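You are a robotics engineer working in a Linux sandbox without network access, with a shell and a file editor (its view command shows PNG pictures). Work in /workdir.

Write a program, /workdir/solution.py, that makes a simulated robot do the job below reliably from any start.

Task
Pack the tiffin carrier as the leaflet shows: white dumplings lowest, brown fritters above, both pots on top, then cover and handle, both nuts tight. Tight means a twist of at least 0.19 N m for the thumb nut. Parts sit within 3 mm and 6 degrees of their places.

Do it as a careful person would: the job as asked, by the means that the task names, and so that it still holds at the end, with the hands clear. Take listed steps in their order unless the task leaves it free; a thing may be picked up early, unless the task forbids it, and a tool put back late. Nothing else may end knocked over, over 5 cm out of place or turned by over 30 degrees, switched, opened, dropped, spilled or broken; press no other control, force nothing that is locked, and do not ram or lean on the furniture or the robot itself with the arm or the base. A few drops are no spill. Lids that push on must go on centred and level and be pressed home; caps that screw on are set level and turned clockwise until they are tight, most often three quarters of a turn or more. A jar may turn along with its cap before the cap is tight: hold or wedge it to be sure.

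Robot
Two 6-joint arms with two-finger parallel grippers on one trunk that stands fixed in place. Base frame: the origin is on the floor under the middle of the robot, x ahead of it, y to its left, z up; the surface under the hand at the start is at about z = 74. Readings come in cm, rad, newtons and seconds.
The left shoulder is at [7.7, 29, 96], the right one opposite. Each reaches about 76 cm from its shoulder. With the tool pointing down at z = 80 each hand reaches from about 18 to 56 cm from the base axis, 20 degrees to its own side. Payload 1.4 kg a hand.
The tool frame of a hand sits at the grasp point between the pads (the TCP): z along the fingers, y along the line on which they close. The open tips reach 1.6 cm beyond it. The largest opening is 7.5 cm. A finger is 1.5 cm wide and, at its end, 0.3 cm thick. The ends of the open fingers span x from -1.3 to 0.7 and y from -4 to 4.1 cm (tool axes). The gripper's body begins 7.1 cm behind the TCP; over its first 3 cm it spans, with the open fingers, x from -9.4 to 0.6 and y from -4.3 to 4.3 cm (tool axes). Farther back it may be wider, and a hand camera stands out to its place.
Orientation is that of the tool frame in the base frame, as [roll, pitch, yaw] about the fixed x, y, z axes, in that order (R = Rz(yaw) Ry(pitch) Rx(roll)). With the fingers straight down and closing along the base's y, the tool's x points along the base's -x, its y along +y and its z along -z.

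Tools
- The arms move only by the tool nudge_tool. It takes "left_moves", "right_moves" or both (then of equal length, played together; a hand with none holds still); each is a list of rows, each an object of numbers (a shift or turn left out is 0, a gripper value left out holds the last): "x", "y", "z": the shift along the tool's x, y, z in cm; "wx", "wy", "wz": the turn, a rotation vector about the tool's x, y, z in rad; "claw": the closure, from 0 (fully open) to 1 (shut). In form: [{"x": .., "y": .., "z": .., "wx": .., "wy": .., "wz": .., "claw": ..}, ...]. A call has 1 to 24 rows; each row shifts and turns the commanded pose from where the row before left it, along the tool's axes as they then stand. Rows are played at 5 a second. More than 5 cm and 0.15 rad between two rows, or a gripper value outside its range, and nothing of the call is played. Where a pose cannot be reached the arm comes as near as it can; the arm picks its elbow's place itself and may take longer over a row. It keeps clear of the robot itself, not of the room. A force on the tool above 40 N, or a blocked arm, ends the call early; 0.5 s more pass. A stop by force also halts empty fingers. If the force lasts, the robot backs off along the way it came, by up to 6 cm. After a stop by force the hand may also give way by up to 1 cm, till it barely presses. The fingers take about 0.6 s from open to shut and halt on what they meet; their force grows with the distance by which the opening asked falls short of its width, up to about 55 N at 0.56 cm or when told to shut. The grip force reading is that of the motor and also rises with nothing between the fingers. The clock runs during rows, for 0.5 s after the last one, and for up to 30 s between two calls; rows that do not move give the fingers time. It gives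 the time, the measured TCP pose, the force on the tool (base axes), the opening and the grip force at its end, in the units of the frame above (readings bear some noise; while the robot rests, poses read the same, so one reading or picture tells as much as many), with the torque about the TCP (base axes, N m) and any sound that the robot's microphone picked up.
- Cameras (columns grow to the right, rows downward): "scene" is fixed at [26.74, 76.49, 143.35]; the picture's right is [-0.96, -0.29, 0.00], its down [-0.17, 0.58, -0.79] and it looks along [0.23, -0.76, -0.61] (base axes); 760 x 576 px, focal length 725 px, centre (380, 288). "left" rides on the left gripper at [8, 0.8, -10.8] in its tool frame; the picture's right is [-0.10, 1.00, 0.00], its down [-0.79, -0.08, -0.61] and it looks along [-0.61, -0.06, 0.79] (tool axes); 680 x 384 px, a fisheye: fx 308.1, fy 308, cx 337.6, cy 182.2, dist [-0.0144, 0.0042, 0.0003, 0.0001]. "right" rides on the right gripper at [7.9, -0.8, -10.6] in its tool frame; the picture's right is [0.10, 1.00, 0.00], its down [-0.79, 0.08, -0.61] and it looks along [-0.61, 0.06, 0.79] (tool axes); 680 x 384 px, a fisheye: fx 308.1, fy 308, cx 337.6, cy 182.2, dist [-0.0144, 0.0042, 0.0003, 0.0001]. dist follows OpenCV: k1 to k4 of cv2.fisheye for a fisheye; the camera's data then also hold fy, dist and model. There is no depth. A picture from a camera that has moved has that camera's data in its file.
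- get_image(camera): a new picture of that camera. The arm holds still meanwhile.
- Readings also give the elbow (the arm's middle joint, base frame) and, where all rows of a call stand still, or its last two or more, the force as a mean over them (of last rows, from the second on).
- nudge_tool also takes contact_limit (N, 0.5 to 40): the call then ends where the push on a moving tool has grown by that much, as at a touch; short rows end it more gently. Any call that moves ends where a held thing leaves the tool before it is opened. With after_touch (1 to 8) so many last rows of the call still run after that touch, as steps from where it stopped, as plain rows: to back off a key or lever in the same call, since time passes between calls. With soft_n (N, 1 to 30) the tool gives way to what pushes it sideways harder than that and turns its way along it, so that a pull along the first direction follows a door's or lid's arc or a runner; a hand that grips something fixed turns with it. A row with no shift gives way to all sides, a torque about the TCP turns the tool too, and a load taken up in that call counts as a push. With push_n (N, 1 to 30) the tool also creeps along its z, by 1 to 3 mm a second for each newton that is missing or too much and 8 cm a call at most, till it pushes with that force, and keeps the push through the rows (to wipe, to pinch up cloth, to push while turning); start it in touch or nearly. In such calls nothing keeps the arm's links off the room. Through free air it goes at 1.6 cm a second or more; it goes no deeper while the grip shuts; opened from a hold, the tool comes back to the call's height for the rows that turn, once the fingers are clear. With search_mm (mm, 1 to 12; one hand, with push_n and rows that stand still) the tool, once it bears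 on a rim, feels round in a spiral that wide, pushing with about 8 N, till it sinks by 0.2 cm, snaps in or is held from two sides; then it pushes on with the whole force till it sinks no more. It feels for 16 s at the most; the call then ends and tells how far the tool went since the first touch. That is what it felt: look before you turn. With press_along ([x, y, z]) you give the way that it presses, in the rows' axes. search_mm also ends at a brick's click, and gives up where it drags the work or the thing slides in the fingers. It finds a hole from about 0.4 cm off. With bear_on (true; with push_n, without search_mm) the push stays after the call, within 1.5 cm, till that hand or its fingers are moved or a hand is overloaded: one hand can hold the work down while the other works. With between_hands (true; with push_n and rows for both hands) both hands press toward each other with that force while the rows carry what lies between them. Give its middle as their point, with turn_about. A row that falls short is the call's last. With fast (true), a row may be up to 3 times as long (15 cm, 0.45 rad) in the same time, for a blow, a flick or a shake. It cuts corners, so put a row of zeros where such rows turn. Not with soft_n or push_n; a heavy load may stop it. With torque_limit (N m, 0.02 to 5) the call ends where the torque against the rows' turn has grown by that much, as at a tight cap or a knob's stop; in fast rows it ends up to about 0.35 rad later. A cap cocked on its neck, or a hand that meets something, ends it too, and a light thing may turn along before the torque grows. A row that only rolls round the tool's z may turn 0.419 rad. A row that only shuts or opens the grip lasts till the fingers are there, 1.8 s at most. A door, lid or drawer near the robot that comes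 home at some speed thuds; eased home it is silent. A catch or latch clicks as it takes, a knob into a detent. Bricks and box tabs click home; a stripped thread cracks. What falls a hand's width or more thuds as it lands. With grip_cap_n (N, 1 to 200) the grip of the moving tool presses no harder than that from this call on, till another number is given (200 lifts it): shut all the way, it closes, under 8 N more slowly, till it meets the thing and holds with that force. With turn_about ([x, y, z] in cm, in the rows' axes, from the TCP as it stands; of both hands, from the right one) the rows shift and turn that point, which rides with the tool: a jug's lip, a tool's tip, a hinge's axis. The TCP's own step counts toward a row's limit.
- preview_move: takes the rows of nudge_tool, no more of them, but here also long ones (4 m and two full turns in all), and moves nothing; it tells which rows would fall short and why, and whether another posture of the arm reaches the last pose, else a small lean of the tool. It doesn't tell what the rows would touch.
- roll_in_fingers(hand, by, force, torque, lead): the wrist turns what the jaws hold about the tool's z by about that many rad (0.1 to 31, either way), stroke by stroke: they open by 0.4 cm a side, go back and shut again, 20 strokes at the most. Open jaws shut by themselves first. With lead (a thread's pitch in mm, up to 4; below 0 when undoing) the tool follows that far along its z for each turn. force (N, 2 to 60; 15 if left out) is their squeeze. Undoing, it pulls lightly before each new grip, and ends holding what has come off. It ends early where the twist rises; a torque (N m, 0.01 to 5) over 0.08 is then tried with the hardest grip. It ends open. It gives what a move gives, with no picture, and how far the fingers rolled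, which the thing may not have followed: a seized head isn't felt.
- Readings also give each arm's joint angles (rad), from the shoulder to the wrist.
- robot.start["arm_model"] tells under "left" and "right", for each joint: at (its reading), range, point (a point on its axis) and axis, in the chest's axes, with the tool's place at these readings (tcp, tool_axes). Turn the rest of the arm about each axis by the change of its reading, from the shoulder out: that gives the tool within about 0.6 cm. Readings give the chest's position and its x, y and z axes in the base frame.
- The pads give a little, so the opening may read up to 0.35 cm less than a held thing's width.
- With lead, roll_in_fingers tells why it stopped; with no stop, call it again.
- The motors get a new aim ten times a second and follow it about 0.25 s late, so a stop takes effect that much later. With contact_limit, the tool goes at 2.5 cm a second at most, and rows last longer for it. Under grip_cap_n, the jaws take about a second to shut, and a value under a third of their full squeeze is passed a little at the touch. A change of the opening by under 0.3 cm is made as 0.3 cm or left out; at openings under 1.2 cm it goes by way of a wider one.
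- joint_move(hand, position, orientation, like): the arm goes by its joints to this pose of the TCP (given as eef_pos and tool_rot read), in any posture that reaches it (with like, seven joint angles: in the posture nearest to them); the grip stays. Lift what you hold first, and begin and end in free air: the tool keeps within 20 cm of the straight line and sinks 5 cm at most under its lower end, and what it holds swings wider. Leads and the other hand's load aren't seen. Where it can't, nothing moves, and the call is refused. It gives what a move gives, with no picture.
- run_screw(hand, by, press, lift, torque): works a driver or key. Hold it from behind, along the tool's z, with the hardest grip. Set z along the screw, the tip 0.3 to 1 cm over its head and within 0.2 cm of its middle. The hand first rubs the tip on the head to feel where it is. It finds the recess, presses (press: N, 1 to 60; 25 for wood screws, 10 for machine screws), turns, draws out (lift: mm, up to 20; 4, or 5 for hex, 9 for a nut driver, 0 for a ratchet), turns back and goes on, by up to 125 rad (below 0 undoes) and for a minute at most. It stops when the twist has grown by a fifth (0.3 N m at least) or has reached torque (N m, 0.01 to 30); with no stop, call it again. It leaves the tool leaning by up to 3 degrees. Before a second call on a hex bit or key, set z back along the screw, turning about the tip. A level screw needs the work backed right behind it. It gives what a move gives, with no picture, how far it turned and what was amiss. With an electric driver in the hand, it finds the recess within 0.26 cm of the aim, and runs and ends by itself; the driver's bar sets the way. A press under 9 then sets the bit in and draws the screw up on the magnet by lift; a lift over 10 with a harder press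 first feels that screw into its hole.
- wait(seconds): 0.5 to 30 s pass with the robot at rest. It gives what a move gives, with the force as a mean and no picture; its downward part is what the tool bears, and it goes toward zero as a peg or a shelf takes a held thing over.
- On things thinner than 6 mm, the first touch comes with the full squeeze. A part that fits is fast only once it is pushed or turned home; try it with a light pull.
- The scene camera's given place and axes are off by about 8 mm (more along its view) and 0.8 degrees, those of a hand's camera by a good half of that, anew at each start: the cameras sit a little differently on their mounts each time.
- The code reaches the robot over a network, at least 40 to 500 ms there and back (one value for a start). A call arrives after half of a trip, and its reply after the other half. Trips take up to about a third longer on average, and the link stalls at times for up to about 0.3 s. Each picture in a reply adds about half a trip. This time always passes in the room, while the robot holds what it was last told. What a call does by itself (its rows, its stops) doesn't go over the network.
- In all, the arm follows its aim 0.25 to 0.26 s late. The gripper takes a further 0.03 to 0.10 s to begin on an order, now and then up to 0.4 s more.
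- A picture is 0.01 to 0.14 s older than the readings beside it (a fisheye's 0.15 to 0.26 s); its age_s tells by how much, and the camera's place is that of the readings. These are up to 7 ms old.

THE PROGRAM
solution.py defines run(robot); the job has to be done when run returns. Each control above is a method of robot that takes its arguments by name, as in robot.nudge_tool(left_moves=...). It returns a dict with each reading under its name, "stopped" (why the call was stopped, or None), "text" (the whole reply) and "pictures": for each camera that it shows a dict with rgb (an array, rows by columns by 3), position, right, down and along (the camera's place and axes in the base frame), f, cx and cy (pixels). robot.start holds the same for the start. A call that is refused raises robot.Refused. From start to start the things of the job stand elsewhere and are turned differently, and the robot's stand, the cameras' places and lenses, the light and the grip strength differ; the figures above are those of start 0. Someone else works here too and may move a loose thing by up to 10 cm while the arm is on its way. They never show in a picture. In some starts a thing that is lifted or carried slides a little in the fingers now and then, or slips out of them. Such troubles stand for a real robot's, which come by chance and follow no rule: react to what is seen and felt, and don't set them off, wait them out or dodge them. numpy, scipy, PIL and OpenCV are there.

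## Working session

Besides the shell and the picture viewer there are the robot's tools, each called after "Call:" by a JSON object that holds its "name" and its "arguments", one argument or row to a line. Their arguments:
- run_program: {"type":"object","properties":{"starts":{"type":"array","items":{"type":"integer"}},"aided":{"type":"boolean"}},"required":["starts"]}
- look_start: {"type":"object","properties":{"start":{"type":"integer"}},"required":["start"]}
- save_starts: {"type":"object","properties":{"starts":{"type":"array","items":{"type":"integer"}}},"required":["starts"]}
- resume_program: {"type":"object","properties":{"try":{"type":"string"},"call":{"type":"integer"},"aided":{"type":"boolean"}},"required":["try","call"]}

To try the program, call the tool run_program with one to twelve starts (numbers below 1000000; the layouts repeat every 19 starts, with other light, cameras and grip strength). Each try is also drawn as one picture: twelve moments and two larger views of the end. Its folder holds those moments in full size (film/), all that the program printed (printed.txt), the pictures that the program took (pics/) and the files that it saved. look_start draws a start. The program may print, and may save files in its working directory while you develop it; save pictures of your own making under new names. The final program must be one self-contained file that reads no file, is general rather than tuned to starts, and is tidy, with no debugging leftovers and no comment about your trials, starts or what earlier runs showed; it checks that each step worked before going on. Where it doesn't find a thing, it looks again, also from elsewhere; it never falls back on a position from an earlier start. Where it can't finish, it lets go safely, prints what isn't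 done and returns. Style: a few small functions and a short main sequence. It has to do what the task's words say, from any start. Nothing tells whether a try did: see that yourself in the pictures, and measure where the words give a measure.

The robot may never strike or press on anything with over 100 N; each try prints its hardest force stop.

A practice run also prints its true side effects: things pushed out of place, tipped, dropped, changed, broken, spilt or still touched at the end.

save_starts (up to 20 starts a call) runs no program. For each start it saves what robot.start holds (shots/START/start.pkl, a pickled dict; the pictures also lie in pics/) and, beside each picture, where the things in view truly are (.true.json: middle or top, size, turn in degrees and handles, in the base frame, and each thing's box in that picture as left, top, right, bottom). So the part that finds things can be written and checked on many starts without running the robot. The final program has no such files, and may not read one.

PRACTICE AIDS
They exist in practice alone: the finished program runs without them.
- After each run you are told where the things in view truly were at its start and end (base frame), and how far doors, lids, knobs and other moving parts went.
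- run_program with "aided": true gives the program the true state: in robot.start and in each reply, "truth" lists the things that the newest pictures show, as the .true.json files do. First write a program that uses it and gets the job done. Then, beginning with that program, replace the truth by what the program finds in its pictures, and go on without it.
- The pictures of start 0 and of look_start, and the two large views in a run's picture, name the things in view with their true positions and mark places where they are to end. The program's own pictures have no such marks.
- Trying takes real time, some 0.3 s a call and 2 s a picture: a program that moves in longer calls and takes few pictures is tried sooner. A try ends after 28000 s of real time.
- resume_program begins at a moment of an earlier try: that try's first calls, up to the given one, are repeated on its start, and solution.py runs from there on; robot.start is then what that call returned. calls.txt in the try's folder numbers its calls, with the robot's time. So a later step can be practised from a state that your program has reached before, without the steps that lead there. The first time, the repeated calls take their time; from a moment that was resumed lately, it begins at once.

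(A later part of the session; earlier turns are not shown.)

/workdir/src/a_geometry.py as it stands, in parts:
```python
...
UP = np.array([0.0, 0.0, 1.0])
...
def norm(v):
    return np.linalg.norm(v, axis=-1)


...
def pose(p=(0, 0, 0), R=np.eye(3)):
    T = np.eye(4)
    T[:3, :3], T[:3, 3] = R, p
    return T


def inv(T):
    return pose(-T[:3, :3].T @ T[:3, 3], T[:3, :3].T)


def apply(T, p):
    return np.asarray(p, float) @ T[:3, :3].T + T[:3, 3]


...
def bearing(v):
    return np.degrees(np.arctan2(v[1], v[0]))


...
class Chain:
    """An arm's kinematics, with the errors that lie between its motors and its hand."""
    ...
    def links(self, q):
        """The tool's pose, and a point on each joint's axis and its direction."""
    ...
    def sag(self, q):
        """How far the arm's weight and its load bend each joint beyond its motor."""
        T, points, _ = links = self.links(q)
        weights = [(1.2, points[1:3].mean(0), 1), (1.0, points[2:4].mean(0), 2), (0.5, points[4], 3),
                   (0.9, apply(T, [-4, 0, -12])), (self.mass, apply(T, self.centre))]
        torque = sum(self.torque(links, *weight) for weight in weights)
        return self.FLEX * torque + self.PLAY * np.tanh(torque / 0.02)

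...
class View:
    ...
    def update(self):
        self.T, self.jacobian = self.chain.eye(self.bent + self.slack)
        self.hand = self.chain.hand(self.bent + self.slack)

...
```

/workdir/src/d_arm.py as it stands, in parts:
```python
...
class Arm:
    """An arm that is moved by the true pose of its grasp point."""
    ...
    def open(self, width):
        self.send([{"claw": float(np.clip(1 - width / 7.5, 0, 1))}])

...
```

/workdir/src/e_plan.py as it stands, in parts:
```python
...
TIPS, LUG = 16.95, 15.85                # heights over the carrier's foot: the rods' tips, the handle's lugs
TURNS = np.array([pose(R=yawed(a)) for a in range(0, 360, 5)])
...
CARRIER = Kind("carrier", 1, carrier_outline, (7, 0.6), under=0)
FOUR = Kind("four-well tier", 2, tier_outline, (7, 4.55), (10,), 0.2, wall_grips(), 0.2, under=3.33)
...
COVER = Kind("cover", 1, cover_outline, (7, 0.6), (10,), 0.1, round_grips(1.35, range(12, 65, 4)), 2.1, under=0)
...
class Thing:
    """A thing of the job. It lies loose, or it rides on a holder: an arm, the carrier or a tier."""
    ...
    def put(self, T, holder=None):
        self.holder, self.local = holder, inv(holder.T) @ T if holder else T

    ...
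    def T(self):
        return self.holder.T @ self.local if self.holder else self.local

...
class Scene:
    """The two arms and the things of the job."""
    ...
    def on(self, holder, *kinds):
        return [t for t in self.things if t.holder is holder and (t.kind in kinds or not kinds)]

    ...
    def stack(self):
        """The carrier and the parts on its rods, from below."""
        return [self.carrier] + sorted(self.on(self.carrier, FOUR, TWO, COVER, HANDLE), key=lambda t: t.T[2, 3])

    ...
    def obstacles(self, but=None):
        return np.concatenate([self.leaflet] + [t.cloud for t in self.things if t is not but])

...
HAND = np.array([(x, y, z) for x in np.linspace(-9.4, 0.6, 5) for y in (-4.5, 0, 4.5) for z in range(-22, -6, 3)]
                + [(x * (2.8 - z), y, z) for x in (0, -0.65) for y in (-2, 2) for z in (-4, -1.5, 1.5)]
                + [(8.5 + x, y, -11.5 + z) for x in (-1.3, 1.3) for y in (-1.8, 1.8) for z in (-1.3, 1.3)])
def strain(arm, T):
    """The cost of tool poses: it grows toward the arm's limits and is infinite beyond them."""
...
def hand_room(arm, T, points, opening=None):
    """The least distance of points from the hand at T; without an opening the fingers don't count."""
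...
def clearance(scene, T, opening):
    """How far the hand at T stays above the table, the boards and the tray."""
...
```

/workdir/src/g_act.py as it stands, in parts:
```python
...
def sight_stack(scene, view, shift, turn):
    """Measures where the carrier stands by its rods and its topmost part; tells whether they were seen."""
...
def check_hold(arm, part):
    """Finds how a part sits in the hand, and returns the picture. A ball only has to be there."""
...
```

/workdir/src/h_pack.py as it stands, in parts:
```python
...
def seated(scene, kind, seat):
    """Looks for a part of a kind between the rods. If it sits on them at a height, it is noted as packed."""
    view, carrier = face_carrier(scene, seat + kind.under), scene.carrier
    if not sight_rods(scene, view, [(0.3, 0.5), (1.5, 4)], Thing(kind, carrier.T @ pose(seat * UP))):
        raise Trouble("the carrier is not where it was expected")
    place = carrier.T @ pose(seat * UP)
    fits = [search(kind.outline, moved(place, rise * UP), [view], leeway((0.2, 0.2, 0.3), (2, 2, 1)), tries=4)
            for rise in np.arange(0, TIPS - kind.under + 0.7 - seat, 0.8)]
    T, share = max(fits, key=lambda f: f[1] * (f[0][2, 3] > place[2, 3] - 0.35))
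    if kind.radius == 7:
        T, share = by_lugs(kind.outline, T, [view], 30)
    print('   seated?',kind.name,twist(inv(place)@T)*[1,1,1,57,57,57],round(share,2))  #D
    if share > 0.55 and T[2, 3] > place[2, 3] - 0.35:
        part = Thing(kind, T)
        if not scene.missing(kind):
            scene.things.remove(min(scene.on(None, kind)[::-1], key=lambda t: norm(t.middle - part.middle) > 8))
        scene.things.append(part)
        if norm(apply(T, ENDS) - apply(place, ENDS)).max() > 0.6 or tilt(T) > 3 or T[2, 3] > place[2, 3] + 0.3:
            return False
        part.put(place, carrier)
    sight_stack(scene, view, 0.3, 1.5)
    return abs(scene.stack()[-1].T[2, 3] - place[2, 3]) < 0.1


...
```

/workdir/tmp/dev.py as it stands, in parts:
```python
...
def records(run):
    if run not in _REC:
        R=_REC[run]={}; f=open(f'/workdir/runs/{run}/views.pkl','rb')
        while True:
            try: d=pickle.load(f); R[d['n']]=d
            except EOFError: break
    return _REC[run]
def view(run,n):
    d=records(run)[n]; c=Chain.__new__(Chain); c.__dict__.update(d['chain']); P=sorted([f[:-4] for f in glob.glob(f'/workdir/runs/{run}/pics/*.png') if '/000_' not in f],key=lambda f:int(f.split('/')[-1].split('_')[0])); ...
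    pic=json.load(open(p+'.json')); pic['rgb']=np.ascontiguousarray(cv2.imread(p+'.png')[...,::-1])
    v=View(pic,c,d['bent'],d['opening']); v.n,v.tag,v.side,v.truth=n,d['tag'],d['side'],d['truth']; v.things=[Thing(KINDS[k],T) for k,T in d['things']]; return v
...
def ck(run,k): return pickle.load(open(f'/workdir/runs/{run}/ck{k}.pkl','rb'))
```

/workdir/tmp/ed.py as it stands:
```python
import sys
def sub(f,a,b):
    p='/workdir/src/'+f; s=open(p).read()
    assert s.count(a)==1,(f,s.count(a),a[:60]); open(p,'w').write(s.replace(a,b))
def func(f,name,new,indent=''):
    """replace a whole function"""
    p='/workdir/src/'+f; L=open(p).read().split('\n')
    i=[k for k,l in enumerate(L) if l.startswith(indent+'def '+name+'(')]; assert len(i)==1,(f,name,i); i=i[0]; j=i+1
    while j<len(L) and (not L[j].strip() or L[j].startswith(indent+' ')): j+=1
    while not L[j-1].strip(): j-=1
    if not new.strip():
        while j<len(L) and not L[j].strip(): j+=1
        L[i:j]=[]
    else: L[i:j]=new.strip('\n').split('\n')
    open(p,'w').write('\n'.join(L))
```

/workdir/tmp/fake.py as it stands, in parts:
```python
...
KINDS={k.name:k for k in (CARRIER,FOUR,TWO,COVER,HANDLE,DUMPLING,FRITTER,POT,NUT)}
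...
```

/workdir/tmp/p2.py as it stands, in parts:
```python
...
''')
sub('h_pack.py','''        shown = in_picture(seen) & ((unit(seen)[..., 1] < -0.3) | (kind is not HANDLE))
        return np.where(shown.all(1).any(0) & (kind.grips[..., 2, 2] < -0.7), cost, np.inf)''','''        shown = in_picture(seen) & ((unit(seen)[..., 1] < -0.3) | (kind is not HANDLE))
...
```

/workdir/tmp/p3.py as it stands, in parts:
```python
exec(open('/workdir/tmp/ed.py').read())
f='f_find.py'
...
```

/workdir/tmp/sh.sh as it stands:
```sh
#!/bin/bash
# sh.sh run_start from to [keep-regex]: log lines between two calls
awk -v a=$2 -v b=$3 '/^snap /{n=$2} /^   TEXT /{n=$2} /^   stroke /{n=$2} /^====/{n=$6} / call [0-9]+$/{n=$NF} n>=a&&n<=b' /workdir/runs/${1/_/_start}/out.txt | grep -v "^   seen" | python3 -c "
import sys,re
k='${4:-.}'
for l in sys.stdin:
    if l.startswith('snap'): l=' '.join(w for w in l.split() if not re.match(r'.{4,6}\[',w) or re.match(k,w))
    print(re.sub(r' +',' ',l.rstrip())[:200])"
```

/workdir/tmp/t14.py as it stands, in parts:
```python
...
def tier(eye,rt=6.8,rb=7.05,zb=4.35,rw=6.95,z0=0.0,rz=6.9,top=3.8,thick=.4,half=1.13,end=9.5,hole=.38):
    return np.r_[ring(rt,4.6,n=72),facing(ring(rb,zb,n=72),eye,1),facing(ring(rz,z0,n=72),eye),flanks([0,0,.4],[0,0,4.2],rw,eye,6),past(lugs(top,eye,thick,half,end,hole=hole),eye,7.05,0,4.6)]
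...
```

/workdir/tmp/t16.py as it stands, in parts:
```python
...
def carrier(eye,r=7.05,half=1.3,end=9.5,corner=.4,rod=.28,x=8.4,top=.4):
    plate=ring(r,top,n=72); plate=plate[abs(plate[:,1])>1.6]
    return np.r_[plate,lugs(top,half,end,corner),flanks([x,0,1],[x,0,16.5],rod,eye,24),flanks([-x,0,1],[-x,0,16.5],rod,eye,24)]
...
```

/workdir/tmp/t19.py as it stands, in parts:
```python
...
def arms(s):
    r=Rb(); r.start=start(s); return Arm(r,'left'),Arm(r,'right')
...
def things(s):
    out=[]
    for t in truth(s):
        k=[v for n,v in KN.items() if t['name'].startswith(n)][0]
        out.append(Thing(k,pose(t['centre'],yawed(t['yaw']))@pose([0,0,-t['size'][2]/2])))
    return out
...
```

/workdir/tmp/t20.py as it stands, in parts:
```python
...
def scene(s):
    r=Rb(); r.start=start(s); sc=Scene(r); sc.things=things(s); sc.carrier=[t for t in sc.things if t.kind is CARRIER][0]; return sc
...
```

```bash
cd /workdir; cat > tmp/p4.py <<'E'
exec(open('/workdir/tmp/ed.py').read())
f='h_pack.py'
sub(f,'''        part.put(place, carrier)
    sight_stack(scene, view, 0.3, 1.5)
    return abs(scene.stack()[-1].T[2, 3] - place[2, 3]) < 0.1
''','''        part.put(place, carrier)
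    sight_stack(scene, view, 0.3, 1.5)
    return abs(scene.stack()[-1].T[2, 3] - carrier.T[2, 3] - seat) < 0.1
''')
E
python3 tmp/p4.py; bash tmp/sh.sh 048_0 105 140 'four'; grep -E "^13[0-6] " runs/048_start0/trace.txt | cut -c1-170;  bash tmp/sh.sh 048_0 490 520 'four'; bash tmp/sh.sh 048_5 110 142 'four'; bash tmp/sh.sh 048_5 215 230 'four'; bash tmp/sh.sh 048_5 285 306 'four'; bash tmp/sh.sh 048_5 745 772 'four';  bash tmp/sh.sh 048_6 905 930 'carr'; sed -n '/^def strain/,/^def reach_costs/p' src/e_plan.py
```

```text
==== step 1 done, call 105 t 177.5 cpu 48 wall 351
things [('carri', [64.1, -10.4, 74.0], 0), ('fritt', [38.5, -18.5, 74.7], 0), ('fritt', [38.5, 1.3, 74.6], 0), ('fritt', [41.1, -12.9, 74.7], 0), ('dumpl', [47.5, -19.3, 74.7], 0), ('dumpl', [50.4, -1
snap 111 189.0 face_carrier r [ 58.6 -11.1 93.8] 7.49
 rods by [-0.16 0.2 -0. -0.01 -0.01 0.03] 0.94 140 -83.0
 seated? four-well tier [-0.3 0.07 8.1 -1.63 -1.81 0.01] 0.31
 stack by [ 0.01 -0. 0.14 -0.01 -0. 0.08] 0.94 -82.9
 bring four-well tier [45.12 24.33 75.15] left inf [0 0] [0.1 inf] [0.6 0.5] meet 1.9
snap 116 197.2 pick l [41.5 18.7 85.4] 2.62 fourer[46.2,24.5,77.5]y-86t0
 refit four-well tier [45.29 24.33 75.16] by [ 0.02 0.17 0.01 2.32 0.17 -0.28] 0.8
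snap 124 205.3 check_hold l [42.3 18.1 83.2] 0.32 fourer[46.7,24.2,81.4]y-88t1
 hold four-well tier 0.32 [45.64 24.03 79.06] 1.1 by [ 0.15 0.16 0.13 -0.84 1.31 -2.16] 0.93
snap 131 218.3 check_hold l [23.5 1.2 87.2] 0.32 fourer[31.3,0.2,85.2]y-160t1
 hold four-well tier 0.32 [30.22 -0.06 82.98] 0.4 by [ 0. 0.02 0.03 0.23 -0.07 0.17] 0.77
 TEXT 133 right hand out of reach, approached as far as the arm can: row 21 (row 21: the arm would meet the other arm; short by 0.3 cm and 0.017 rad)
 from stack/bring/pick/travel/go/play/send call 134
Trouble with the lowest tier: the right arm fell short.
 TEXT 137 right hand out of reach, approached as far as the arm can: row 1 (row 1: the arm would meet the other arm; short by 1.4 cm and 0.0 rad)
132 221.1 send/play/go r 4 [ 25.3  -44.56 104.58] lag [-0.02  0.04 -0.11] [-0.1 -0.1  0.1] F [-3.4, 1.0, -4.1] M [-0.06, -0.09, 0.02] w 7.49 0.1
133 225.9 send/play/go r 23 [38.78 -5.   95.74] lag [ 1.32 -2.83  0.73] [-1.1  1.4 -6.4] F [-4.7, -2.4, -1.0] M [-0.03, -0.05, -0.13] w 7.49 0.0
134 226.8 anchor r [38.85 -5.05 95.78] lag [ 0.07 -0.05  0.04] [-0.  -0.1 -0.1]
136 228.8 send/open/free_hands r 1 [38.85 -5.04 95.76] lag [ 0.07 -0.04  0.02] [-0. -0.  0.] F [0.0, 0.7, 0.5] M [-0.03, -0.04, 0.0] w 7.49 0.0
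snap 495 851.8 face_carrier r [ 58.5 -11.1 93.7] 7.49
 rods by [-0.03 0.34 0. -0.01 0. -0.01] 0.96 140 -83.3
 seated? four-well tier [ 0.13 -0.38 12.26 -0.21 0.63 -10.64] 0.35
 stack by [ 0.02 0.01 0.16 -0. 0. 0.34] 0.95 -83.0
 bring four-well tier [41.73 24.24 75.5 ] right 1.8 [51 5] [0.1 inf] [0.4 0.5] meet 1.9
snap 503 864.3 pick r [34.7 23.8 85.3] 2.62
 refit four-well tier [42.03 24.08 75.19] by [ 0.16 0.3 -0.31 -0.63 -1.78 -1.03] 0.78
snap 518 878.7 check_hold r [35.4 25.6 83.1] 0.22 fourer[43.0,24.3,81.3]y-93t1
 hold four-well tier 0.22 [42.04 24.1 79.01] 0.7 by [ 0.25 -0.21 -0.09 -0.04 0.9 -1.93] 0.93
 from stack/thread call 518
Trouble with the lowest tier: the four-well tier has turned in the fingers.
==== step 1 done, call 111 t 194.7 cpu 37 wall 314
things [('carri', [56.2, -11.2, 74.0], 0), ('fritt', [35.6, -13.0, 74.6], 0), ('fritt', [35.5, -19.3, 74.6], 0), ('fritt', [34.8, 0.8, 74.6], 0), ('dumpl', [41.9, -19.4, 74.7], 0), ('fritt', [35.6, -6
snap 117 206.4 face_carrier r [ 50.8 -11.5 93.7] 7.49
 rods by [-0.04 -0.03 -0. 0. -0.01 0.03] 0.93 140 -89.8
 seated? four-well tier [-0.22 -0.11 12.15 -0.42 -0.42 -0.99] 0.28
 stack by [ 0.02 0.01 0.01 0.01 -0. 0.2 ] 0.92 -89.6
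 bring four-well tier [35.09 31.5 75.32] left inf [0 0] [0.2 1. ] [0.6 0.4] meet 1.9
snap 122 214.6 pick l [33.9 24.8 85.5] 2.65 fourer[35.6,32.1,77.5]y-67t0
 refit four-well tier [35.07 31.61 75.16] by [-0.11 0.03 -0.16 0.54 0.65 -0.06] 0.85
snap 131 224.7 check_hold l [34.7 24.8 83.5] 0.35 fourer[36.2,32.0,81.7]y-72t1
 hold four-well tier 0.35 [35.56 31.62 79.3 ] 1.1 by [ 0.32 0.62 0.09 1. 0.88 -5. ] 0.92
snap 138 238.9 check_hold l [23.6 1.9 87.4] 0.31 fourer[30.9,0.5,85.3]y-172t1
 hold four-well tier 0.31 [30.13 -0.02 82.99] 1.6 by [ 0.09 0.19 -0.06 1.62 -0.59 -2.57] 0.8
 TEXT 140 right hand out of reach, approached as far as the arm can: row 21 (row 21: the arm would meet the other arm; short by 1.1 cm and 0.035 rad)
 REFUSED 141 joint_move it found no way there; nothing moved
 from stack/bring/pick/travel/go/play/send call 141
Trouble with the lowest tier: the right arm fell short.
snap 219 392.6 pick l [39.7 25.2 85.3] 2.61
 refit four-well tier [43.19 31.41 75.15] by [-0.56 -0.17 0.02 -0.63 -2.64 1.38] 0.15
snap 224 399.5 gaze l [39.1 28.7 89.9] 7.49
snap 229 406.6 gaze l [39.5 33.5 89.9] 7.49
 examine four-well tier [44.22 30.41 74.99] 11 166 0.14
 from stack/bring/pick/confirm/examine call 229
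Trouble with the lowest tier: the four-well tier is not where it was.
snap 289 522.9 face_carrier r [ 50.6 -11.4 93.6] 7.49
 rods by [-0.17 0.06 -0. 0. 0. 0.06] 0.91 140 -90.2
 seated? four-well tier [-0.17 -0.02 11.91 -0.51 -1.35 -0.47] 0.31
 stack by [ 0.03 0.01 -0.03 0.01 0. 0.39] 0.92 -89.9
 bring four-well tier [48.97 27.25 75.05] left 1.7 [57 17] [0.1 1. ] [0.9 0.4] meet 1.9
snap 295 533.0 pick l [41.7 26.9 84.5] 2.61 fourer[49.3,27.8,77.5]y-86t0
 refit four-well tier [48.83 27.31 75.16] by [-0.07 -0.13 0.11 -0.82 -0.31 0.27] 0.83
snap 306 544.5 check_hold l [42.2 25.7 82.9] 0.23 fourer[49.3,28.0,81.1]y-83t1
 hold four-well tier 0.23 [48.7 27.51 78.76] 0.6 by [-0.23 -0.25 -0.14 -0.87 -0.26 1.54] 0.91
 from stack/thread call 306
Trouble with the lowest tier: the four-well tier has turned in the fingers.
snap 749 1248.5 gaze r [ 49.5 -13.1 88.3] 7.49
 refit four-well tier [ 56.22 -11.21 74.71] by [-0.04 0.09 -0.04 -0.1 -0.23 -0.02] 0.74
 inside [2.64 2.52 0.35] 0.0 0.6 [0.15 0.16 0.12 0.14]
 inside [-2.55 2.46 0.35] 0.0 0.54 [0.15 0.16 0.12 0.14]
 inside [ 2.42 -2.32 0.35] 0.0 0.47 [0.15 0.16 0.12 0.14]
 inside [-2.66 -2.54 0.35] 0.0 0.44 [0.15 0.16 0.12 0.14]
 fill [np.float64(0.6), np.float64(0.29), np.float64(0.54), np.float64(0.67)] 4
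==== step 3 done, call 750 t 1250.4 cpu 211 wall 1376
snap 754 1254.7 face_carrier r [ 50.7 -11.4 93. ] 7.49
 rods by [-0.11 0.06 -0. 0. 0.01 0.05] 0.85 123 -89.9
 seated? four-well tier [ -0.13 -0.23 5.73 -1.58 -0.52 -10.06] 0.34
 stack by [ 0. 0. -0.03 0. 0.02 0.12] 0.85 -89.8
 bring four-well tier [63.21 32.96 74.94] left 1.4 [57 17] [0.3 1. ] [inf 0.3] meet 2.0
snap 760 1265.5 pick l [57.3 29.1 84.7] 2.61 fourer[63.5,33.5,77.5]y127t0
 refit four-well tier [63.03 32.97 75.09] by [-0.12 -0.14 0.14 1.25 -0.65 0.74] 0.73
snap 772 1278.1 check_hold l [58.4 28. 82.9] 0.23 fourer[63.3,33.7,81.3]y131t0
 hold four-well tier 0.23 [62.69 33.23 78.92] 0.3 by [-0.4 -0.3 0.03 -0.75 0.43 2.67] 0.94
 from stack/thread call 772
Trouble with the middle tier: the four-well tier has turned in the fingers.
snap 910 1241.2 gaze r [54.8 -9.7 96.1] 7.49
 refit two-well tier [63.48 -6.95 84.02] by [-0.05 0.22 0.02 -0.07 -0.07 0.14] 0.85
 inside [ 3.43 -0.04 0.31] 0.2 0.63 [0.17 0.25]
 inside [-3.35 -0.04 0.31] 0.5 0.55 [0.17 0.25]
 fill [np.float64(0.31), np.float64(0.15)] 2
==== step 7 done, call 911 t 1242.7 cpu 118 wall 1240
snap 915 1246.3 face_carrier r [56. -8.4 96.7] 7.49
 rods by [-0.14 0.3 -0. -0. 0.01 0. ] 0.89 96 -84.5
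 seated? cover [ 0.03 0.04 -0.31 -1.19 -4. 1.61] 0.46
 stack by [-0.03 0.04 0.13 -0.01 -0.02 -0.04] 0.81 -84.5
 bring cover [ 42.74 -51.57 75.13] right 1.8 [22 8] [inf inf] [0.1 1.2] meet inf
snap 922 1257.8 pick r [ 42.7 -49.5 83.4] 4.5 carrer[44.3,-51.6,76.4]y163t0
 refit cover [ 42.86 -51.65 75.09] by [-0.13 0.05 -0.04 -0.08 0.07 0.32] 0.86
snap 930 1265.6 check_hold r [ 42.7 -51. 81.6] 2.05 carrer[44.2,-51.5,79.9]y163t1
 hold cover 2.05 [ 42.7 -51.54 78.66] 1.1 by [-0.03 -0.01 0. 0.71 -0.06 -0.09] 0.72
 from stack/thread call 930
Trouble with the cover: the cover has turned in the fingers.
def strain(arm, T):
    """The cost of tool poses: it grows toward the arm's limits and is infinite beyond them."""
    chain, camera = arm.chain, T @ [8, 0, -11, 1]
    stand = np.maximum(23 - camera[..., 0], 0) / 3 * (camera[..., 2] < 95)
    balked = sum(3.0 * (norm(T[..., :3, 3] - place) < 7) for place in arm.balks)
    T = inv(chain.level) @ T
    z = T[..., :3, 2]
    wrist = (T @ [-4.4, 0, -16.5, 1])[..., :3] - chain.base - chain.errors[6:9]
    out = unit(wrist * [1, 1, 0])
    side = np.cross(UP, out)
    ahead = unit(np.cross(z, side))
    down = np.cross(side, ahead)
    fourth = wrist - 7.37 * down - 2.0 * out - 4.1 * UP
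    span = norm(fourth)
    forearm = np.arctan2(fourth[..., 2], (fourth * out).sum(-1)) - np.arccos(np.clip((span - 62 / span) / 50.4, 0, 1))
    pitch = np.degrees(forearm - np.arctan2(down[..., 2], (down * out).sum(-1))) - 13.7
    roll = np.degrees(np.arccos(np.clip(-(T[..., :3, 0] * ahead).sum(-1), -1, 1)))
    yaw = np.degrees(np.arcsin(np.clip((z * side).sum(-1), -1, 1)))
    loads = np.array([np.maximum(span - 42, 0) / 8.7, np.maximum(30 - span, 0) / 12,
                      pitch / 82, yaw / 68, roll / 110, stand]) ** 4
    return np.where(loads.max(0) < 1, loads.sum(0) + balked, np.inf)


def hand_room(arm, T, points, opening=None):
    """The least distance of points from the hand at T; without an opening the fingers don't count."""
    local = np.float32((points - T[..., None, :3, 3]) @ T[..., :3, :3])
    x, y, z = local[..., 0], abs(local[..., 1]), local[..., 2]
    lens = apply(arm.chain.camera @ step(arm.chain.errors[9:]), [0, 0, -1])
    room = np.minimum(reduce(np.maximum, [x - 0.6, -9.4 - x, y - 4.5, z + 7.1, -22 - z]), norm(local - lens) - 1.9)
    if opening is not None:
        thick = np.interp(z, [-7.1, -3.4, -0.9, 1.6], [2.4, 1.75, 0.7, 0.3])
        room = np.minimum(room, reduce(np.maximum, [z - 1.6, -7.1 - z, x - 0.6, 0.84 * (0.646 * z - 1.81 - x),
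                                                    opening / 2 - y, y - opening / 2 - thick]))
    return room.min(-1, initial=9)


def clearance(scene, T, opening):
    """How far the hand at T stays above the table, the boards and the tray."""
    fingers = [(x, opening / 2 + y, z) for y in (-0.6, 0.4) for z in (1.6, 0.3, -1.2) for x in (0.6, 0.646 * z - 1.81)]
    camera = ring(1.75, 1.9, (8.6, -11.5), 12)[:, [0, 2, 1]]
    half = np.r_[fingers, camera, [(-9.4, 4.5, -7.1), (0.6, 4.5, -7.1)]]
    points = np.r_[half, half * [1, -1, 1]] @ np.swapaxes(T[..., :3, :3], -1, -2) + T[..., None, :3, 3]
    return (points[..., 2] - scene.ground(points)).min(-1)


def reach_costs(scene, arm, hands, opening, rises=(0, 4)):
```

```bash
cd /workdir; sed -n '/^class Chain/,/^class View/p' src/a_geometry.py | grep -v '^$' | head -120; grep -n "^HAND" -A3 src/*.py; sed -n '/^class Scene/,/^def strain/p' src/e_plan.py | tail -32
```

```text
class Chain:
    """An arm's kinematics, with the errors that lie between its motors and its hand."""
    JOINTS = [0, 1, 3, 4, 5, 6]
    FLEX = np.radians([0.04, 0.04, 0.04, 0.4, 0.4, 0.4])    # per N m
    PLAY = np.radians(0.1)
    STIFFNESS = np.array([80, 80, 80, 10, 10, 10.0])        # of the motors, N m per rad
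    STRETCHED = np.radians(30)                              # the least bend of the elbow
    TIP = np.array([0.03, 0.05, -0.2])                      # the pads' middle in the tool frame
    def __init__(self, start, side):
        model = start["arm_model"][side]
        chest = pose(start["chest position"], squared_up(np.array(start["chest axes"]).T))
        self.at = np.array(model["at"])[self.JOINTS]
        self.limits = np.array(model["range"])[self.JOINTS]
        self.points = apply(chest, np.array(model["point"])[self.JOINTS])
        self.axes = unit(np.array(model["axis"])[self.JOINTS] @ chest[:3, :3].T)
        self.home = chest @ pose(model["tcp"], squared_up(np.array(model["tool_axes"]).T))
        self.base = self.points[0]
        self.camera = inv(read_pose(start, side)) @ camera_pose(start["pictures"][side])
        self.errors = np.zeros(15)      # joint offsets, shift of the base, camera mount
        self.level = np.eye(4)          # sets the arm's own frame upright on the table
        self.white = np.full(3, 200.0)  # the colour of paper in its camera
        self.mass, self.centre = 0.0, np.zeros(3)   # of the load: kg, and its place in the tool frame
    def links(self, q):
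        """The tool's pose, and a point on each joint's axis and its direction."""
        R, t, points, axes = np.eye(3), np.zeros(3), [], []
        for p, a, angle in zip(self.points, self.axes, q - self.at):
            points.append(R @ p + t)
            axes.append(R @ a)
            R = R @ rot(a * angle)
            t = points[-1] - R @ p
        return pose(t, R) @ self.home, np.array(points), np.array(axes)
    def fk(self, q):
        return self.links(q)[0]
    def ik(self, T, q=None):
        """The motor angles at which the tool reads T, or None."""
        if q is None:
            swing = np.radians(bearing(T[:3, 3] - self.base)) * self.axes[0][2]
            q = np.array([swing, 0.7, 1.2, 0.5, 1.57, 0.0])
        weight = np.array([1, 1, 1, 20, 20, 20.0])
        for _ in range(30):
            now, points, axes = self.links(q)
            miss = weight * np.r_[T[:3, 3] - now[:3, 3], rotvec(T[:3, :3] @ now[:3, :3].T)]
            if np.abs(miss).max() < 0.003:
                return q
            J = np.c_[np.cross(axes, now[:3, 3] - points), axes].T * weight[:, None]
            change = np.linalg.solve(J.T @ J + 0.05 * np.eye(6), J.T @ miss)
            q = np.clip(q + change / max(1, np.abs(change).max() / 0.5), *self.limits.T)
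        return None
    @staticmethod
    def torque(links, mass, place, last=5):
        """The torque of a weight on each joint."""
        return -0.0981 * mass * (np.cross(place - links[1], UP) * links[2]).sum(1) * (np.arange(6) <= last)
    def sag(self, q):
        """How far the arm's weight and its load bend each joint beyond its motor."""
        T, points, _ = links = self.links(q)
        weights = [(1.2, points[1:3].mean(0), 1), (1.0, points[2:4].mean(0), 2), (0.5, points[4], 3),
                   (0.9, apply(T, [-4, 0, -12])), (self.mass, apply(T, self.centre))]
        torque = sum(self.torque(links, *weight) for weight in weights)
        return self.FLEX * torque + self.PLAY * np.tanh(torque / 0.02)
    def droop(self, q, mass=None):
        """How far the load, or another mass in its place, turns each motor from its command."""
        links = self.links(q)
        return self.torque(links, self.mass if mass is None else mass, apply(links[0], self.centre)) / self.STIFFNESS
    def flange(self, bent):
        return self.level @ moved(self.fk(bent + self.errors[:6]), self.errors[6:9])
    def hand(self, bent):
        """The true pose of the grasp point at these link angles."""
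        return self.flange(bent) @ pose(Chain.TIP)
    def eye(self, bent):
        """The true pose of the hand's camera, and how it follows the joints and the errors."""
        T, points, axes = self.links(bent + self.errors[:6])
        T = T @ self.camera @ step(self.errors[9:])
        R = T[:3, :3]
        joints = np.c_[np.cross(axes, T[:3, 3] - points) @ R, axes @ R].T
        return self.level @ moved(T, self.errors[6:9]), np.c_[joints, np.r_[R.T, np.zeros((3, 3))], np.eye(6)]
    def motors(self, T, near=None):
        """The motor angles that bring the true grasp point to T, or None."""
        q = self.ik(moved(inv(self.level) @ T @ pose(-Chain.TIP), -self.errors[6:9]),
                    None if near is None else near + self.errors[:6])
        if q is None:
            return None
        q = q - self.errors[:6]
        q = q - self.sag(q)
        return q if q[2] > self.STRETCHED and np.all((q > self.limits[:, 0]) & (q < self.limits[:, 1])) else None
def read_pose(reply, side):
    return pose(reply[side + "_eef_pos"], Rotation.from_euler("xyz", reply[side + "_tool_rot"]).as_matrix())
def camera_pose(picture):
    return pose(picture["position"], squared_up(np.array([picture[k] for k in ("right", "down", "along")]).T))
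class View:
src/e_plan.py:62:HANDLE = Kind("handle", 1, handle_outline, (3, 5.5), (), 0.08, bar_grips(), 1.45, under=0)
src/e_plan.py-63-DUMPLING = Kind("dumpling", 4, ball_outline, (1.75, 3.3), (), 0.02, round_grips(0.85), 3.2, 3,
src/e_plan.py-64-                spot=(1.3, (-0.02, 0.03), (0.08, 0.14)))
src/e_plan.py-65-FRITTER = Kind("fritter", 4, ball_outline, (1.75, 3.3), (), 0.02, round_grips(0.85), 3.2, 3,
--
src/e_plan.py:137:HAND = np.array([(x, y, z) for x in np.linspace(-9.4, 0.6, 5) for y in (-4.5, 0, 4.5) for z in range(-22, -6, 3)]
src/e_plan.py-138-                + [(x * (2.8 - z), y, z) for x in (0, -0.65) for y in (-2, 2) for z in (-4, -1.5, 1.5)]
src/e_plan.py-139-                + [(8.5 + x, y, -11.5 + z) for x in (-1.3, 1.3) for y in (-1.8, 1.8) for z in (-1.3, 1.3)])
src/e_plan.py-140-
    def other(self, arm):
        return self.left if arm is self.right else self.right

    def on(self, holder, *kinds):
        return [t for t in self.things if t.holder is holder and (t.kind in kinds or not kinds)]

    def held(self, arm):
        return next(iter(self.on(arm)), None)

    def stack(self):
        """The carrier and the parts on its rods, from below."""
        return [self.carrier] + sorted(self.on(self.carrier, FOUR, TWO, COVER, HANDLE), key=lambda t: t.T[2, 3])

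    def missing(self, kind):
        return kind.count - sum(t.kind is kind for t in self.things)

    def obstacles(self, but=None):
        return np.concatenate([self.leaflet] + [t.cloud for t in self.things if t is not but])

    def ground(self, points):
        cells = np.clip((points[..., :2] - GRID[0, 0]) / CELL + 0.5, 0, np.array(self.floor.shape) - 1).astype(int)
        return self.floor[cells[..., 0], cells[..., 1]]


# ---------------------------------------------------------------- choosing grips

HAND = np.array([(x, y, z) for x in np.linspace(-9.4, 0.6, 5) for y in (-4.5, 0, 4.5) for z in range(-22, -6, 3)]
                + [(x * (2.8 - z), y, z) for x in (0, -0.65) for y in (-2, 2) for z in (-4, -1.5, 1.5)]
                + [(8.5 + x, y, -11.5 + z) for x in (-1.3, 1.3) for y in (-1.8, 1.8) for z in (-1.3, 1.3)])


def strain(arm, T):
```

```bash
cd /workdir; cat >> tmp/dev.py <<'E'
def rebuild(run,n=None,k=1):
    """a scene as it was at a snap (things loose unless set by the caller)"""
    D=ck(run,k); sc=Scene.__new__(Scene); arms=[]
    for d in D['arms']:
        A=Arm.__new__(Arm); A.__dict__.update(d); A.chain=Chain.__new__(Chain); A.chain.__dict__.update(d['chain']); A.balks=[]; arms.append(A)
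    sc.arms=sc.left,sc.right=tuple(arms); sc.floor,sc.leaflet,sc.aside=D['floor'],D['leaflet'],0
    sc.things=[Thing(KINDS[m],T) for m,T,h in D['things']]
    for t,(m,T,h) in zip(sc.things,D['things']): t.holder=None if h is None else getattr(sc,h) if isinstance(h,str) else sc.things[h]
    if n:
        R=records(run); sc.things=[Thing(KINDS[m],T) for m,T in R[n]['things']]
        for A in arms:
            r=[R[i] for i in sorted(R) if i<=n and R[i]['side']==A.side][-1]; A.chain.__dict__.update(r['chain']); b=r['bent']; A.swing=b[0]; A.q=b-A.chain.sag(b); A.q=b-A.chain.sag(A.q); A.width=r['opening']
    sc.carrier=[t for t in sc.things if t.kind is CARRIER][0]; return sc
E
cat > tmp/t72.py <<'E'
exec(open('/workdir/tmp/dev.py').read())
def limbs(arm,q):
    T,P,_=arm.chain.links(q); return np.concatenate([np.linspace(a,b,6) for a,b in zip(P[1:],np.r_[P[2:],[apply(T,[-4.4,0,-12])]])]),apply(T,HAND),P
def gaps(sc,ql,qr):
    a,b=limbs(sc.left,ql),limbs(sc.right,qr); d=lambda p,q:round(cKDTree(p).query(q)[0].min(),1)
    return 'arm-arm',d(a[0],b[0]),'Larm-Rhand',d(a[0],b[1]),'Lhand-Rarm',d(a[1],b[0]),'hand-hand',d(a[1],b[1])
for run in sorted(glob.glob('runs/04[48]_*')):
    run=run[5:]; R=records(run); N=sorted(R)
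    for a,b,c in zip(N,N[1:],N[2:]):
        if R[a]['side']=='left' and R[a]['tag']=='check_hold' and R[b]['side']=='right' and R[b]['tag']=='pick' and R[c]['tag']=='check_hold':
            sc=rebuild(run,b); print(run,b,sc.left.T[:3,3].round(0),round(bearing(sc.left.T[:3,2])),sc.right.T[:3,3].round(0),round(bearing(sc.right.T[:3,2])),*gaps(sc,sc.left.q,sc.right.q))
for run,n,p in ('048_start0',131,[38.85,-5.05,95.78]),('048_start5',138,0):
    sc=rebuild(run,n); tier=min(sc.on(None,FOUR),key=lambda t:norm(t.middle-sc.left.T[:3,3]))
    L=open(f'runs/{run}/calls.txt').read()
    print(run,sc.left.T[:3,3],bearing(sc.left.T[:3,2]),tier.T[:3,3],limbs(sc.left,sc.left.q)[2].round(0).tolist())
E
python3 tmp/t72.py; grep -E "^1(39|4[01]) " runs/048_start5/trace.txt | cut -c1-150; cat tmp/fake.py | head -60
```

```text
044_start1 138 [23.  1. 87.] -93 [37. -2. 93.] 85 arm-arm 11.7 Larm-Rhand 5.8 Lhand-Rarm 8.8 hand-hand 3.5
044_start10 142 [37.  1. 87.] -82 [23. -3. 93.] 101 arm-arm 14.7 Larm-Rhand 10.7 Lhand-Rarm 9.5 hand-hand 5.4
044_start11 147 [37.  1. 88.] -86 [23. -3. 93.] 95 arm-arm 14.5 Larm-Rhand 8.8 Lhand-Rarm 8.6 hand-hand 3.4
044_start5 138 [24.  1. 87.] -97 [37. -3. 93.] 80 arm-arm 12.2 Larm-Rhand 6.3 Lhand-Rarm 9.6 hand-hand 4.5
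044_start6 143 [37.  1. 87.] -86 [24. -3. 93.] 95 arm-arm 15.0 Larm-Rhand 8.9 Lhand-Rarm 9.1 hand-hand 3.6
048_start1 147 [23.  1. 87.] -92 [37. -2. 93.] 85 arm-arm 11.9 Larm-Rhand 5.9 Lhand-Rarm 9.0 hand-hand 3.6
048_start10 143 [37.  1. 87.] -87 [23. -3. 93.] 95 arm-arm 16.8 Larm-Rhand 11.1 Lhand-Rarm 11.1 hand-hand 5.5
048_start10 499 [37.  1. 87.] -83 [23. -2. 93.] 95 arm-arm 20.0 Larm-Rhand 12.6 Lhand-Rarm 13.1 hand-hand 6.5
048_start11 150 [24.  2. 87.] -102 [36. -4. 93.] 75 arm-arm 14.6 Larm-Rhand 7.6 Lhand-Rarm 10.9 hand-hand 5.3
048_start12 136 [23.  1. 89.] -93 [37. -3. 93.] 85 arm-arm 12.1 Larm-Rhand 5.6 Lhand-Rarm 8.4 hand-hand 2.6
048_start3 410 [ 31. -15.  81.] -89 [ 31. -15.  83.] 61 arm-arm 4.4 Larm-Rhand 0.6 Lhand-Rarm 1.0 hand-hand 0.5
048_start6 139 [24.  2. 87.] -102 [36. -4. 93.] 74 arm-arm 13.5 Larm-Rhand 7.2 Lhand-Rarm 10.0 hand-hand 4.5
048_start6 375 [24.  2. 87.] -101 [37. -3. 93.] 80 arm-arm 16.8 Larm-Rhand 8.8 Lhand-Rarm 11.4 hand-hand 5.1
048_start8 144 [24.  2. 87.] -102 [37. -4. 93.] 75 arm-arm 13.3 Larm-Rhand 7.0 Lhand-Rarm 9.9 hand-hand 4.7
048_start9 608 [37.  1. 87.] -86 [23. -2. 93.] 96 arm-arm 16.7 Larm-Rhand 10.4 Lhand-Rarm 10.7 hand-hand 4.8
048_start9 989 [43. 13. 82.] -25 [41. 12. 85.] 29 arm-arm 6.4 Larm-Rhand 0.4 Lhand-Rarm 2.1 hand-hand 0.5
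048_start0 [23.53  1.24 87.2 ] -98.03901214904035 [30.22 -0.04 82.95] [[6.0, 30.0, 92.0], [7.0, 28.0, 96.0], [10.0, 25.0, 122.0], [24.0, 7.0, 111.0], [27.0, 2.0, 106.0], [25.0, 3.0, 101.0]]
048_start5 [23.59  1.88 87.36] -101.30850800849232 [30.18  0.18 83.05] [[6.0, 30.0, 92.0], [7.0, 28.0, 96.0], [10.0, 25.0, 122.0], [24.0, 6.0, 112.0], [27.0, 1.0, 106.0], [25.0, 3.0, 101.0]]
139 241.1 send/play/go r 4 [ 25.31 -43.83 104.3 ] lag [-0.04 -0.01 -0.06] [-0.1 -0.2 -0.1] F [-0.6, 1.7, -1.4] M [0.04, 0.06, -0.04] w 7.49 0.1
140 246.1 send/play/go r 22 [37.9  -5.14 95.28] lag [ 1.11 -2.3   0.58] [-1.1  1.1 -4.8] F [-1.2, -0.8, 0.0] M [-0.02, 0.01, -0.06] w 7.49 0.1
# planner test without physics or vision
exec(open('/workdir/tmp/dev.py').read())
import traceback
class Fake:
    class Refused(Exception): pass
    def __init__(s,st): s.start=st; s.n=0; s.rows=0
WORST=[9,'']
def fake_play(A,angles,pace,**o):
    A.robot.n+=1
    if 'torque_limit' in o:
        nut=min(SC.on(SC.carrier,NUT),key=lambda t:norm(t.T[:3,3]-A.T[:3,3])); nut.n=getattr(nut,'n',0)+1
        if nut.n>4: raise Trouble('torque')
    A.q=angles[-1]+A.chain.droop(angles[-1]); A.swing=A.q[0]; A.aimed=angles[-1]
Arm.play=fake_play; Arm.anchor=lambda A:None; Arm.rest=lambda A:None
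def _open(A,w): A.width=w
def _shut(A,f,w=0):
    t=min(SC.things,key=lambda t:norm(t.cloud-A.T[:3,3]).min()+3*(t.holder is SC.carrier and t.kind is not NUT)+3*(t is SC.carrier)); A.width=t.kind.width; A.squeeze=3
Arm.open=_open; Arm.shut=_shut; Arm.look=lambda A:A
Arm.settle=lambda A,T,*a,**k:A.line(T)
_push=Arm.push; Arm.push=lambda A,f:0
refit=lambda *a,**k:None
def check_hold(arm,part): return Thing(NUT,arm.T@arm.chain.camera)
sight_rods=sight_stack=lambda *a,**k:True
def size_up(kind,guess,views): return EX[0].T,1
EX=[0]; _examine=examine
def examine(scene,part): EX[0]=part; _examine(scene,part)
def look_in(scene,tier,kind): gaze(scene,tier)
by_lugs=lambda shape,T,views,span:search(shape,T,views,0)
def search(shape,guess,views,spread,**k):
    if shape is nut_outline: return moved(guess,-.3*UP),1
    return guess,float(any(t.kind.outline is shape and norm(t.T[:3,3]-guess[:3,3])<.5 for t in SC.things))
checkpoint=lambda sc,k:print('== step',k,'cpu',round(time.process_time()-T0),'calls',sc.left.robot.n)
KINDS={k.name:k for k in (CARRIER,FOUR,TWO,COVER,HANDLE,DUMPLING,FRITTER,POT,NUT)}
def ck_scene(run,k):
    global SC
    D=ck(run,k); s=int(run.split('start')[1]); SC=sc=Scene(Fake(start(s%19)))
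    for A,d in zip(sc.arms,D['arms']): A.chain.__dict__.update(d['chain']); A.q,A.aimed,A.swing=d['q'],d['aimed'],d['swing']
    sc.floor,sc.leaflet=D['floor'],D['leaflet']; sc.things=[Thing(KINDS[n],T) for n,T,h in D['things']]
    for t,(n,T,h) in zip(sc.things,D['things']): t.holder=None if h is None else sc.things[h]
    sc.carrier=sc.things[0]; return sc
def fake_scene(s):
    global SC
    if s not in SURV: return ck_scene(f'043_start{s}',1)
    st=start(s); SC=sc=Scene(Fake(st))
    if os.path.exists(f'tmp/cal/{s}.pkl'):
        E,S,P=pickle.load(open(f'/workdir/tmp/cal/{s}.pkl','rb'))
        for A in sc.arms: A.chain.errors=E[A.side]; A.chain.level=E.get('level',np.eye(4))
        sc.leaflet=P[cKDTree(P).query(P,5)[0][:,-1]<2][::3]
    th,sc.floor=pickle.load(open(f'tmp/cal/{s}_things.pkl','rb'))
    sc.things=[Thing(KINDS[n],T) for n,T in th]; sc.carrier=c=sc.things[0]
    c.put(pose([*c.T[:2,3],TABLE],yawed(wrap(bearing(c.T[:3,0])+90,180)-90)))
    return sc
if __name__=='__main__' and len(sys.argv)>1:
  for s in eval(sys.argv[1]):
    print('######## layout',s); T0=time.process_time(); sc=fake_scene(s)
    for k,(name,action,*d) in enumerate(STEPS[1:]):
        try: action(sc,*d); checkpoint(sc,name)
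        except Trouble as e:
            print('TROUBLE',name,e,'/'.join(f.name for f in traceback.extract_tb(e.__traceback__)[1:])); break
```

```bash
cd /workdir; cat > tmp/t73.py <<'E'
exec(open('/workdir/tmp/dev.py').read())
for run,n,kind,seat,k in (('048_start0',518,FOUR,.8,1),('048_start5',306,FOUR,.8,1),('048_start5',772,FOUR,5.35,3),('048_start6',930,COVER,14.5,7)):
    sc=rebuild(run,n,k); v=view(run,n); arm=getattr(sc,v.side); part=min(sc.on(None,kind),key=lambda t:norm(t.middle-arm.T[:3,3])); part.put(part.T,arm); v.chain.mass=0
    arm.look=lambda:v; arm.squeeze=5
    for again in 0,1:
        if again: check_hold(arm,part)
        T=sc.carrier.T@pose(seat*UP); grips=TURNS[::36]@inv(part.local); hands=T@grips; top=TIPS-kind.under
        ob=sc.obstacles(part)
        print(run,n,'grip',grips[0,:3,3],[(strain(arm,pose(UP*r)@hands),hand_room(arm,pose(UP*r)@hands,ob,kind.width+.7)) for r in (0,top+1-seat)],'own',hand_room(arm,hands,apply(T,kind.cloud)),'clear',clearance(sc,hands,1))
E
python3 tmp/t73.py
```

```text
048_start0 518 grip [-1.18 -6.8   3.97] [(array([0.38,  inf]), array([2.03, 2.03])), (array([1.58,  inf]), array([6.2 , 6.08]))] own [2.95 2.95] clear [3.36 3.36]
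   hold four-well tier 0.22 [42.04 24.1  79.02] 0.7 by [ 0.25 -0.21 -0.09 -0.04  0.92 -1.91] 0.92
048_start0 518 grip [-1.28 -6.65  4.03] [(array([0.48,  inf]), array([2.03, 2.03])), (array([inf, inf]), array([6.09, 6.1 ]))] own [3.1 3.1] clear [3.4 3.4]
048_start5 306 grip [ 1.18 -6.81  4.05] [(array([0.2, inf]), array([1.42, 2.1 ])), (array([1.08,  inf]), array([6.1 , 6.25]))] own [3.01 3.01] clear [3.25 3.25]
   hold four-well tier 0.23 [48.69 27.51 78.76] 0.6 by [-0.23 -0.25 -0.14 -0.87 -0.26  1.53] 0.91
048_start5 306 grip [ 1.25 -6.66  4.08] [(array([0.23,  inf]), array([1.63, 2.05])), (array([inf, inf]), array([6.12, 6.13]))] own [3.12 3.12] clear [3.27 3.27]
048_start5 772 grip [ 1.13 -6.82  4.11] [(array([0.28,  inf]), array([2., 2.])), (array([1.07,  inf]), array([6.11, 6.25]))] own [3.11 3.11] clear [7.86 7.86]
   hold four-well tier 0.23 [62.69 33.23 78.92] 0.3 by [-0.4  -0.3   0.03 -0.75  0.43  2.67] 0.94
048_start5 772 grip [ 1.19 -6.64  4.  ] [(array([0.32,  inf]), array([1.89, 1.89])), (array([inf, inf]), array([6.07, 6.08]))] own [3.03 3.03] clear [7.75 7.75]
048_start6 930 grip [ 0.18 -0.49  2.91] [(array([0.54,  inf]), array([1.46, 1.43])), (array([1.02,  inf]), array([3.85, 3.87]))] own [5.04 5.04] clear [15.97 15.97]
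   hold cover 2.05 [ 42.7  -51.54  78.66] 1.1 by [-0.03 -0.01  0.    0.71 -0.06 -0.09] 0.72
048_start6 930 grip [ 0.22 -0.45  2.91] [(array([0.64,  inf]), array([1.45, 1.44])), (array([inf, inf]), array([3.8 , 3.84]))] own [5.07 5.07] clear [15.96 15.96]
```

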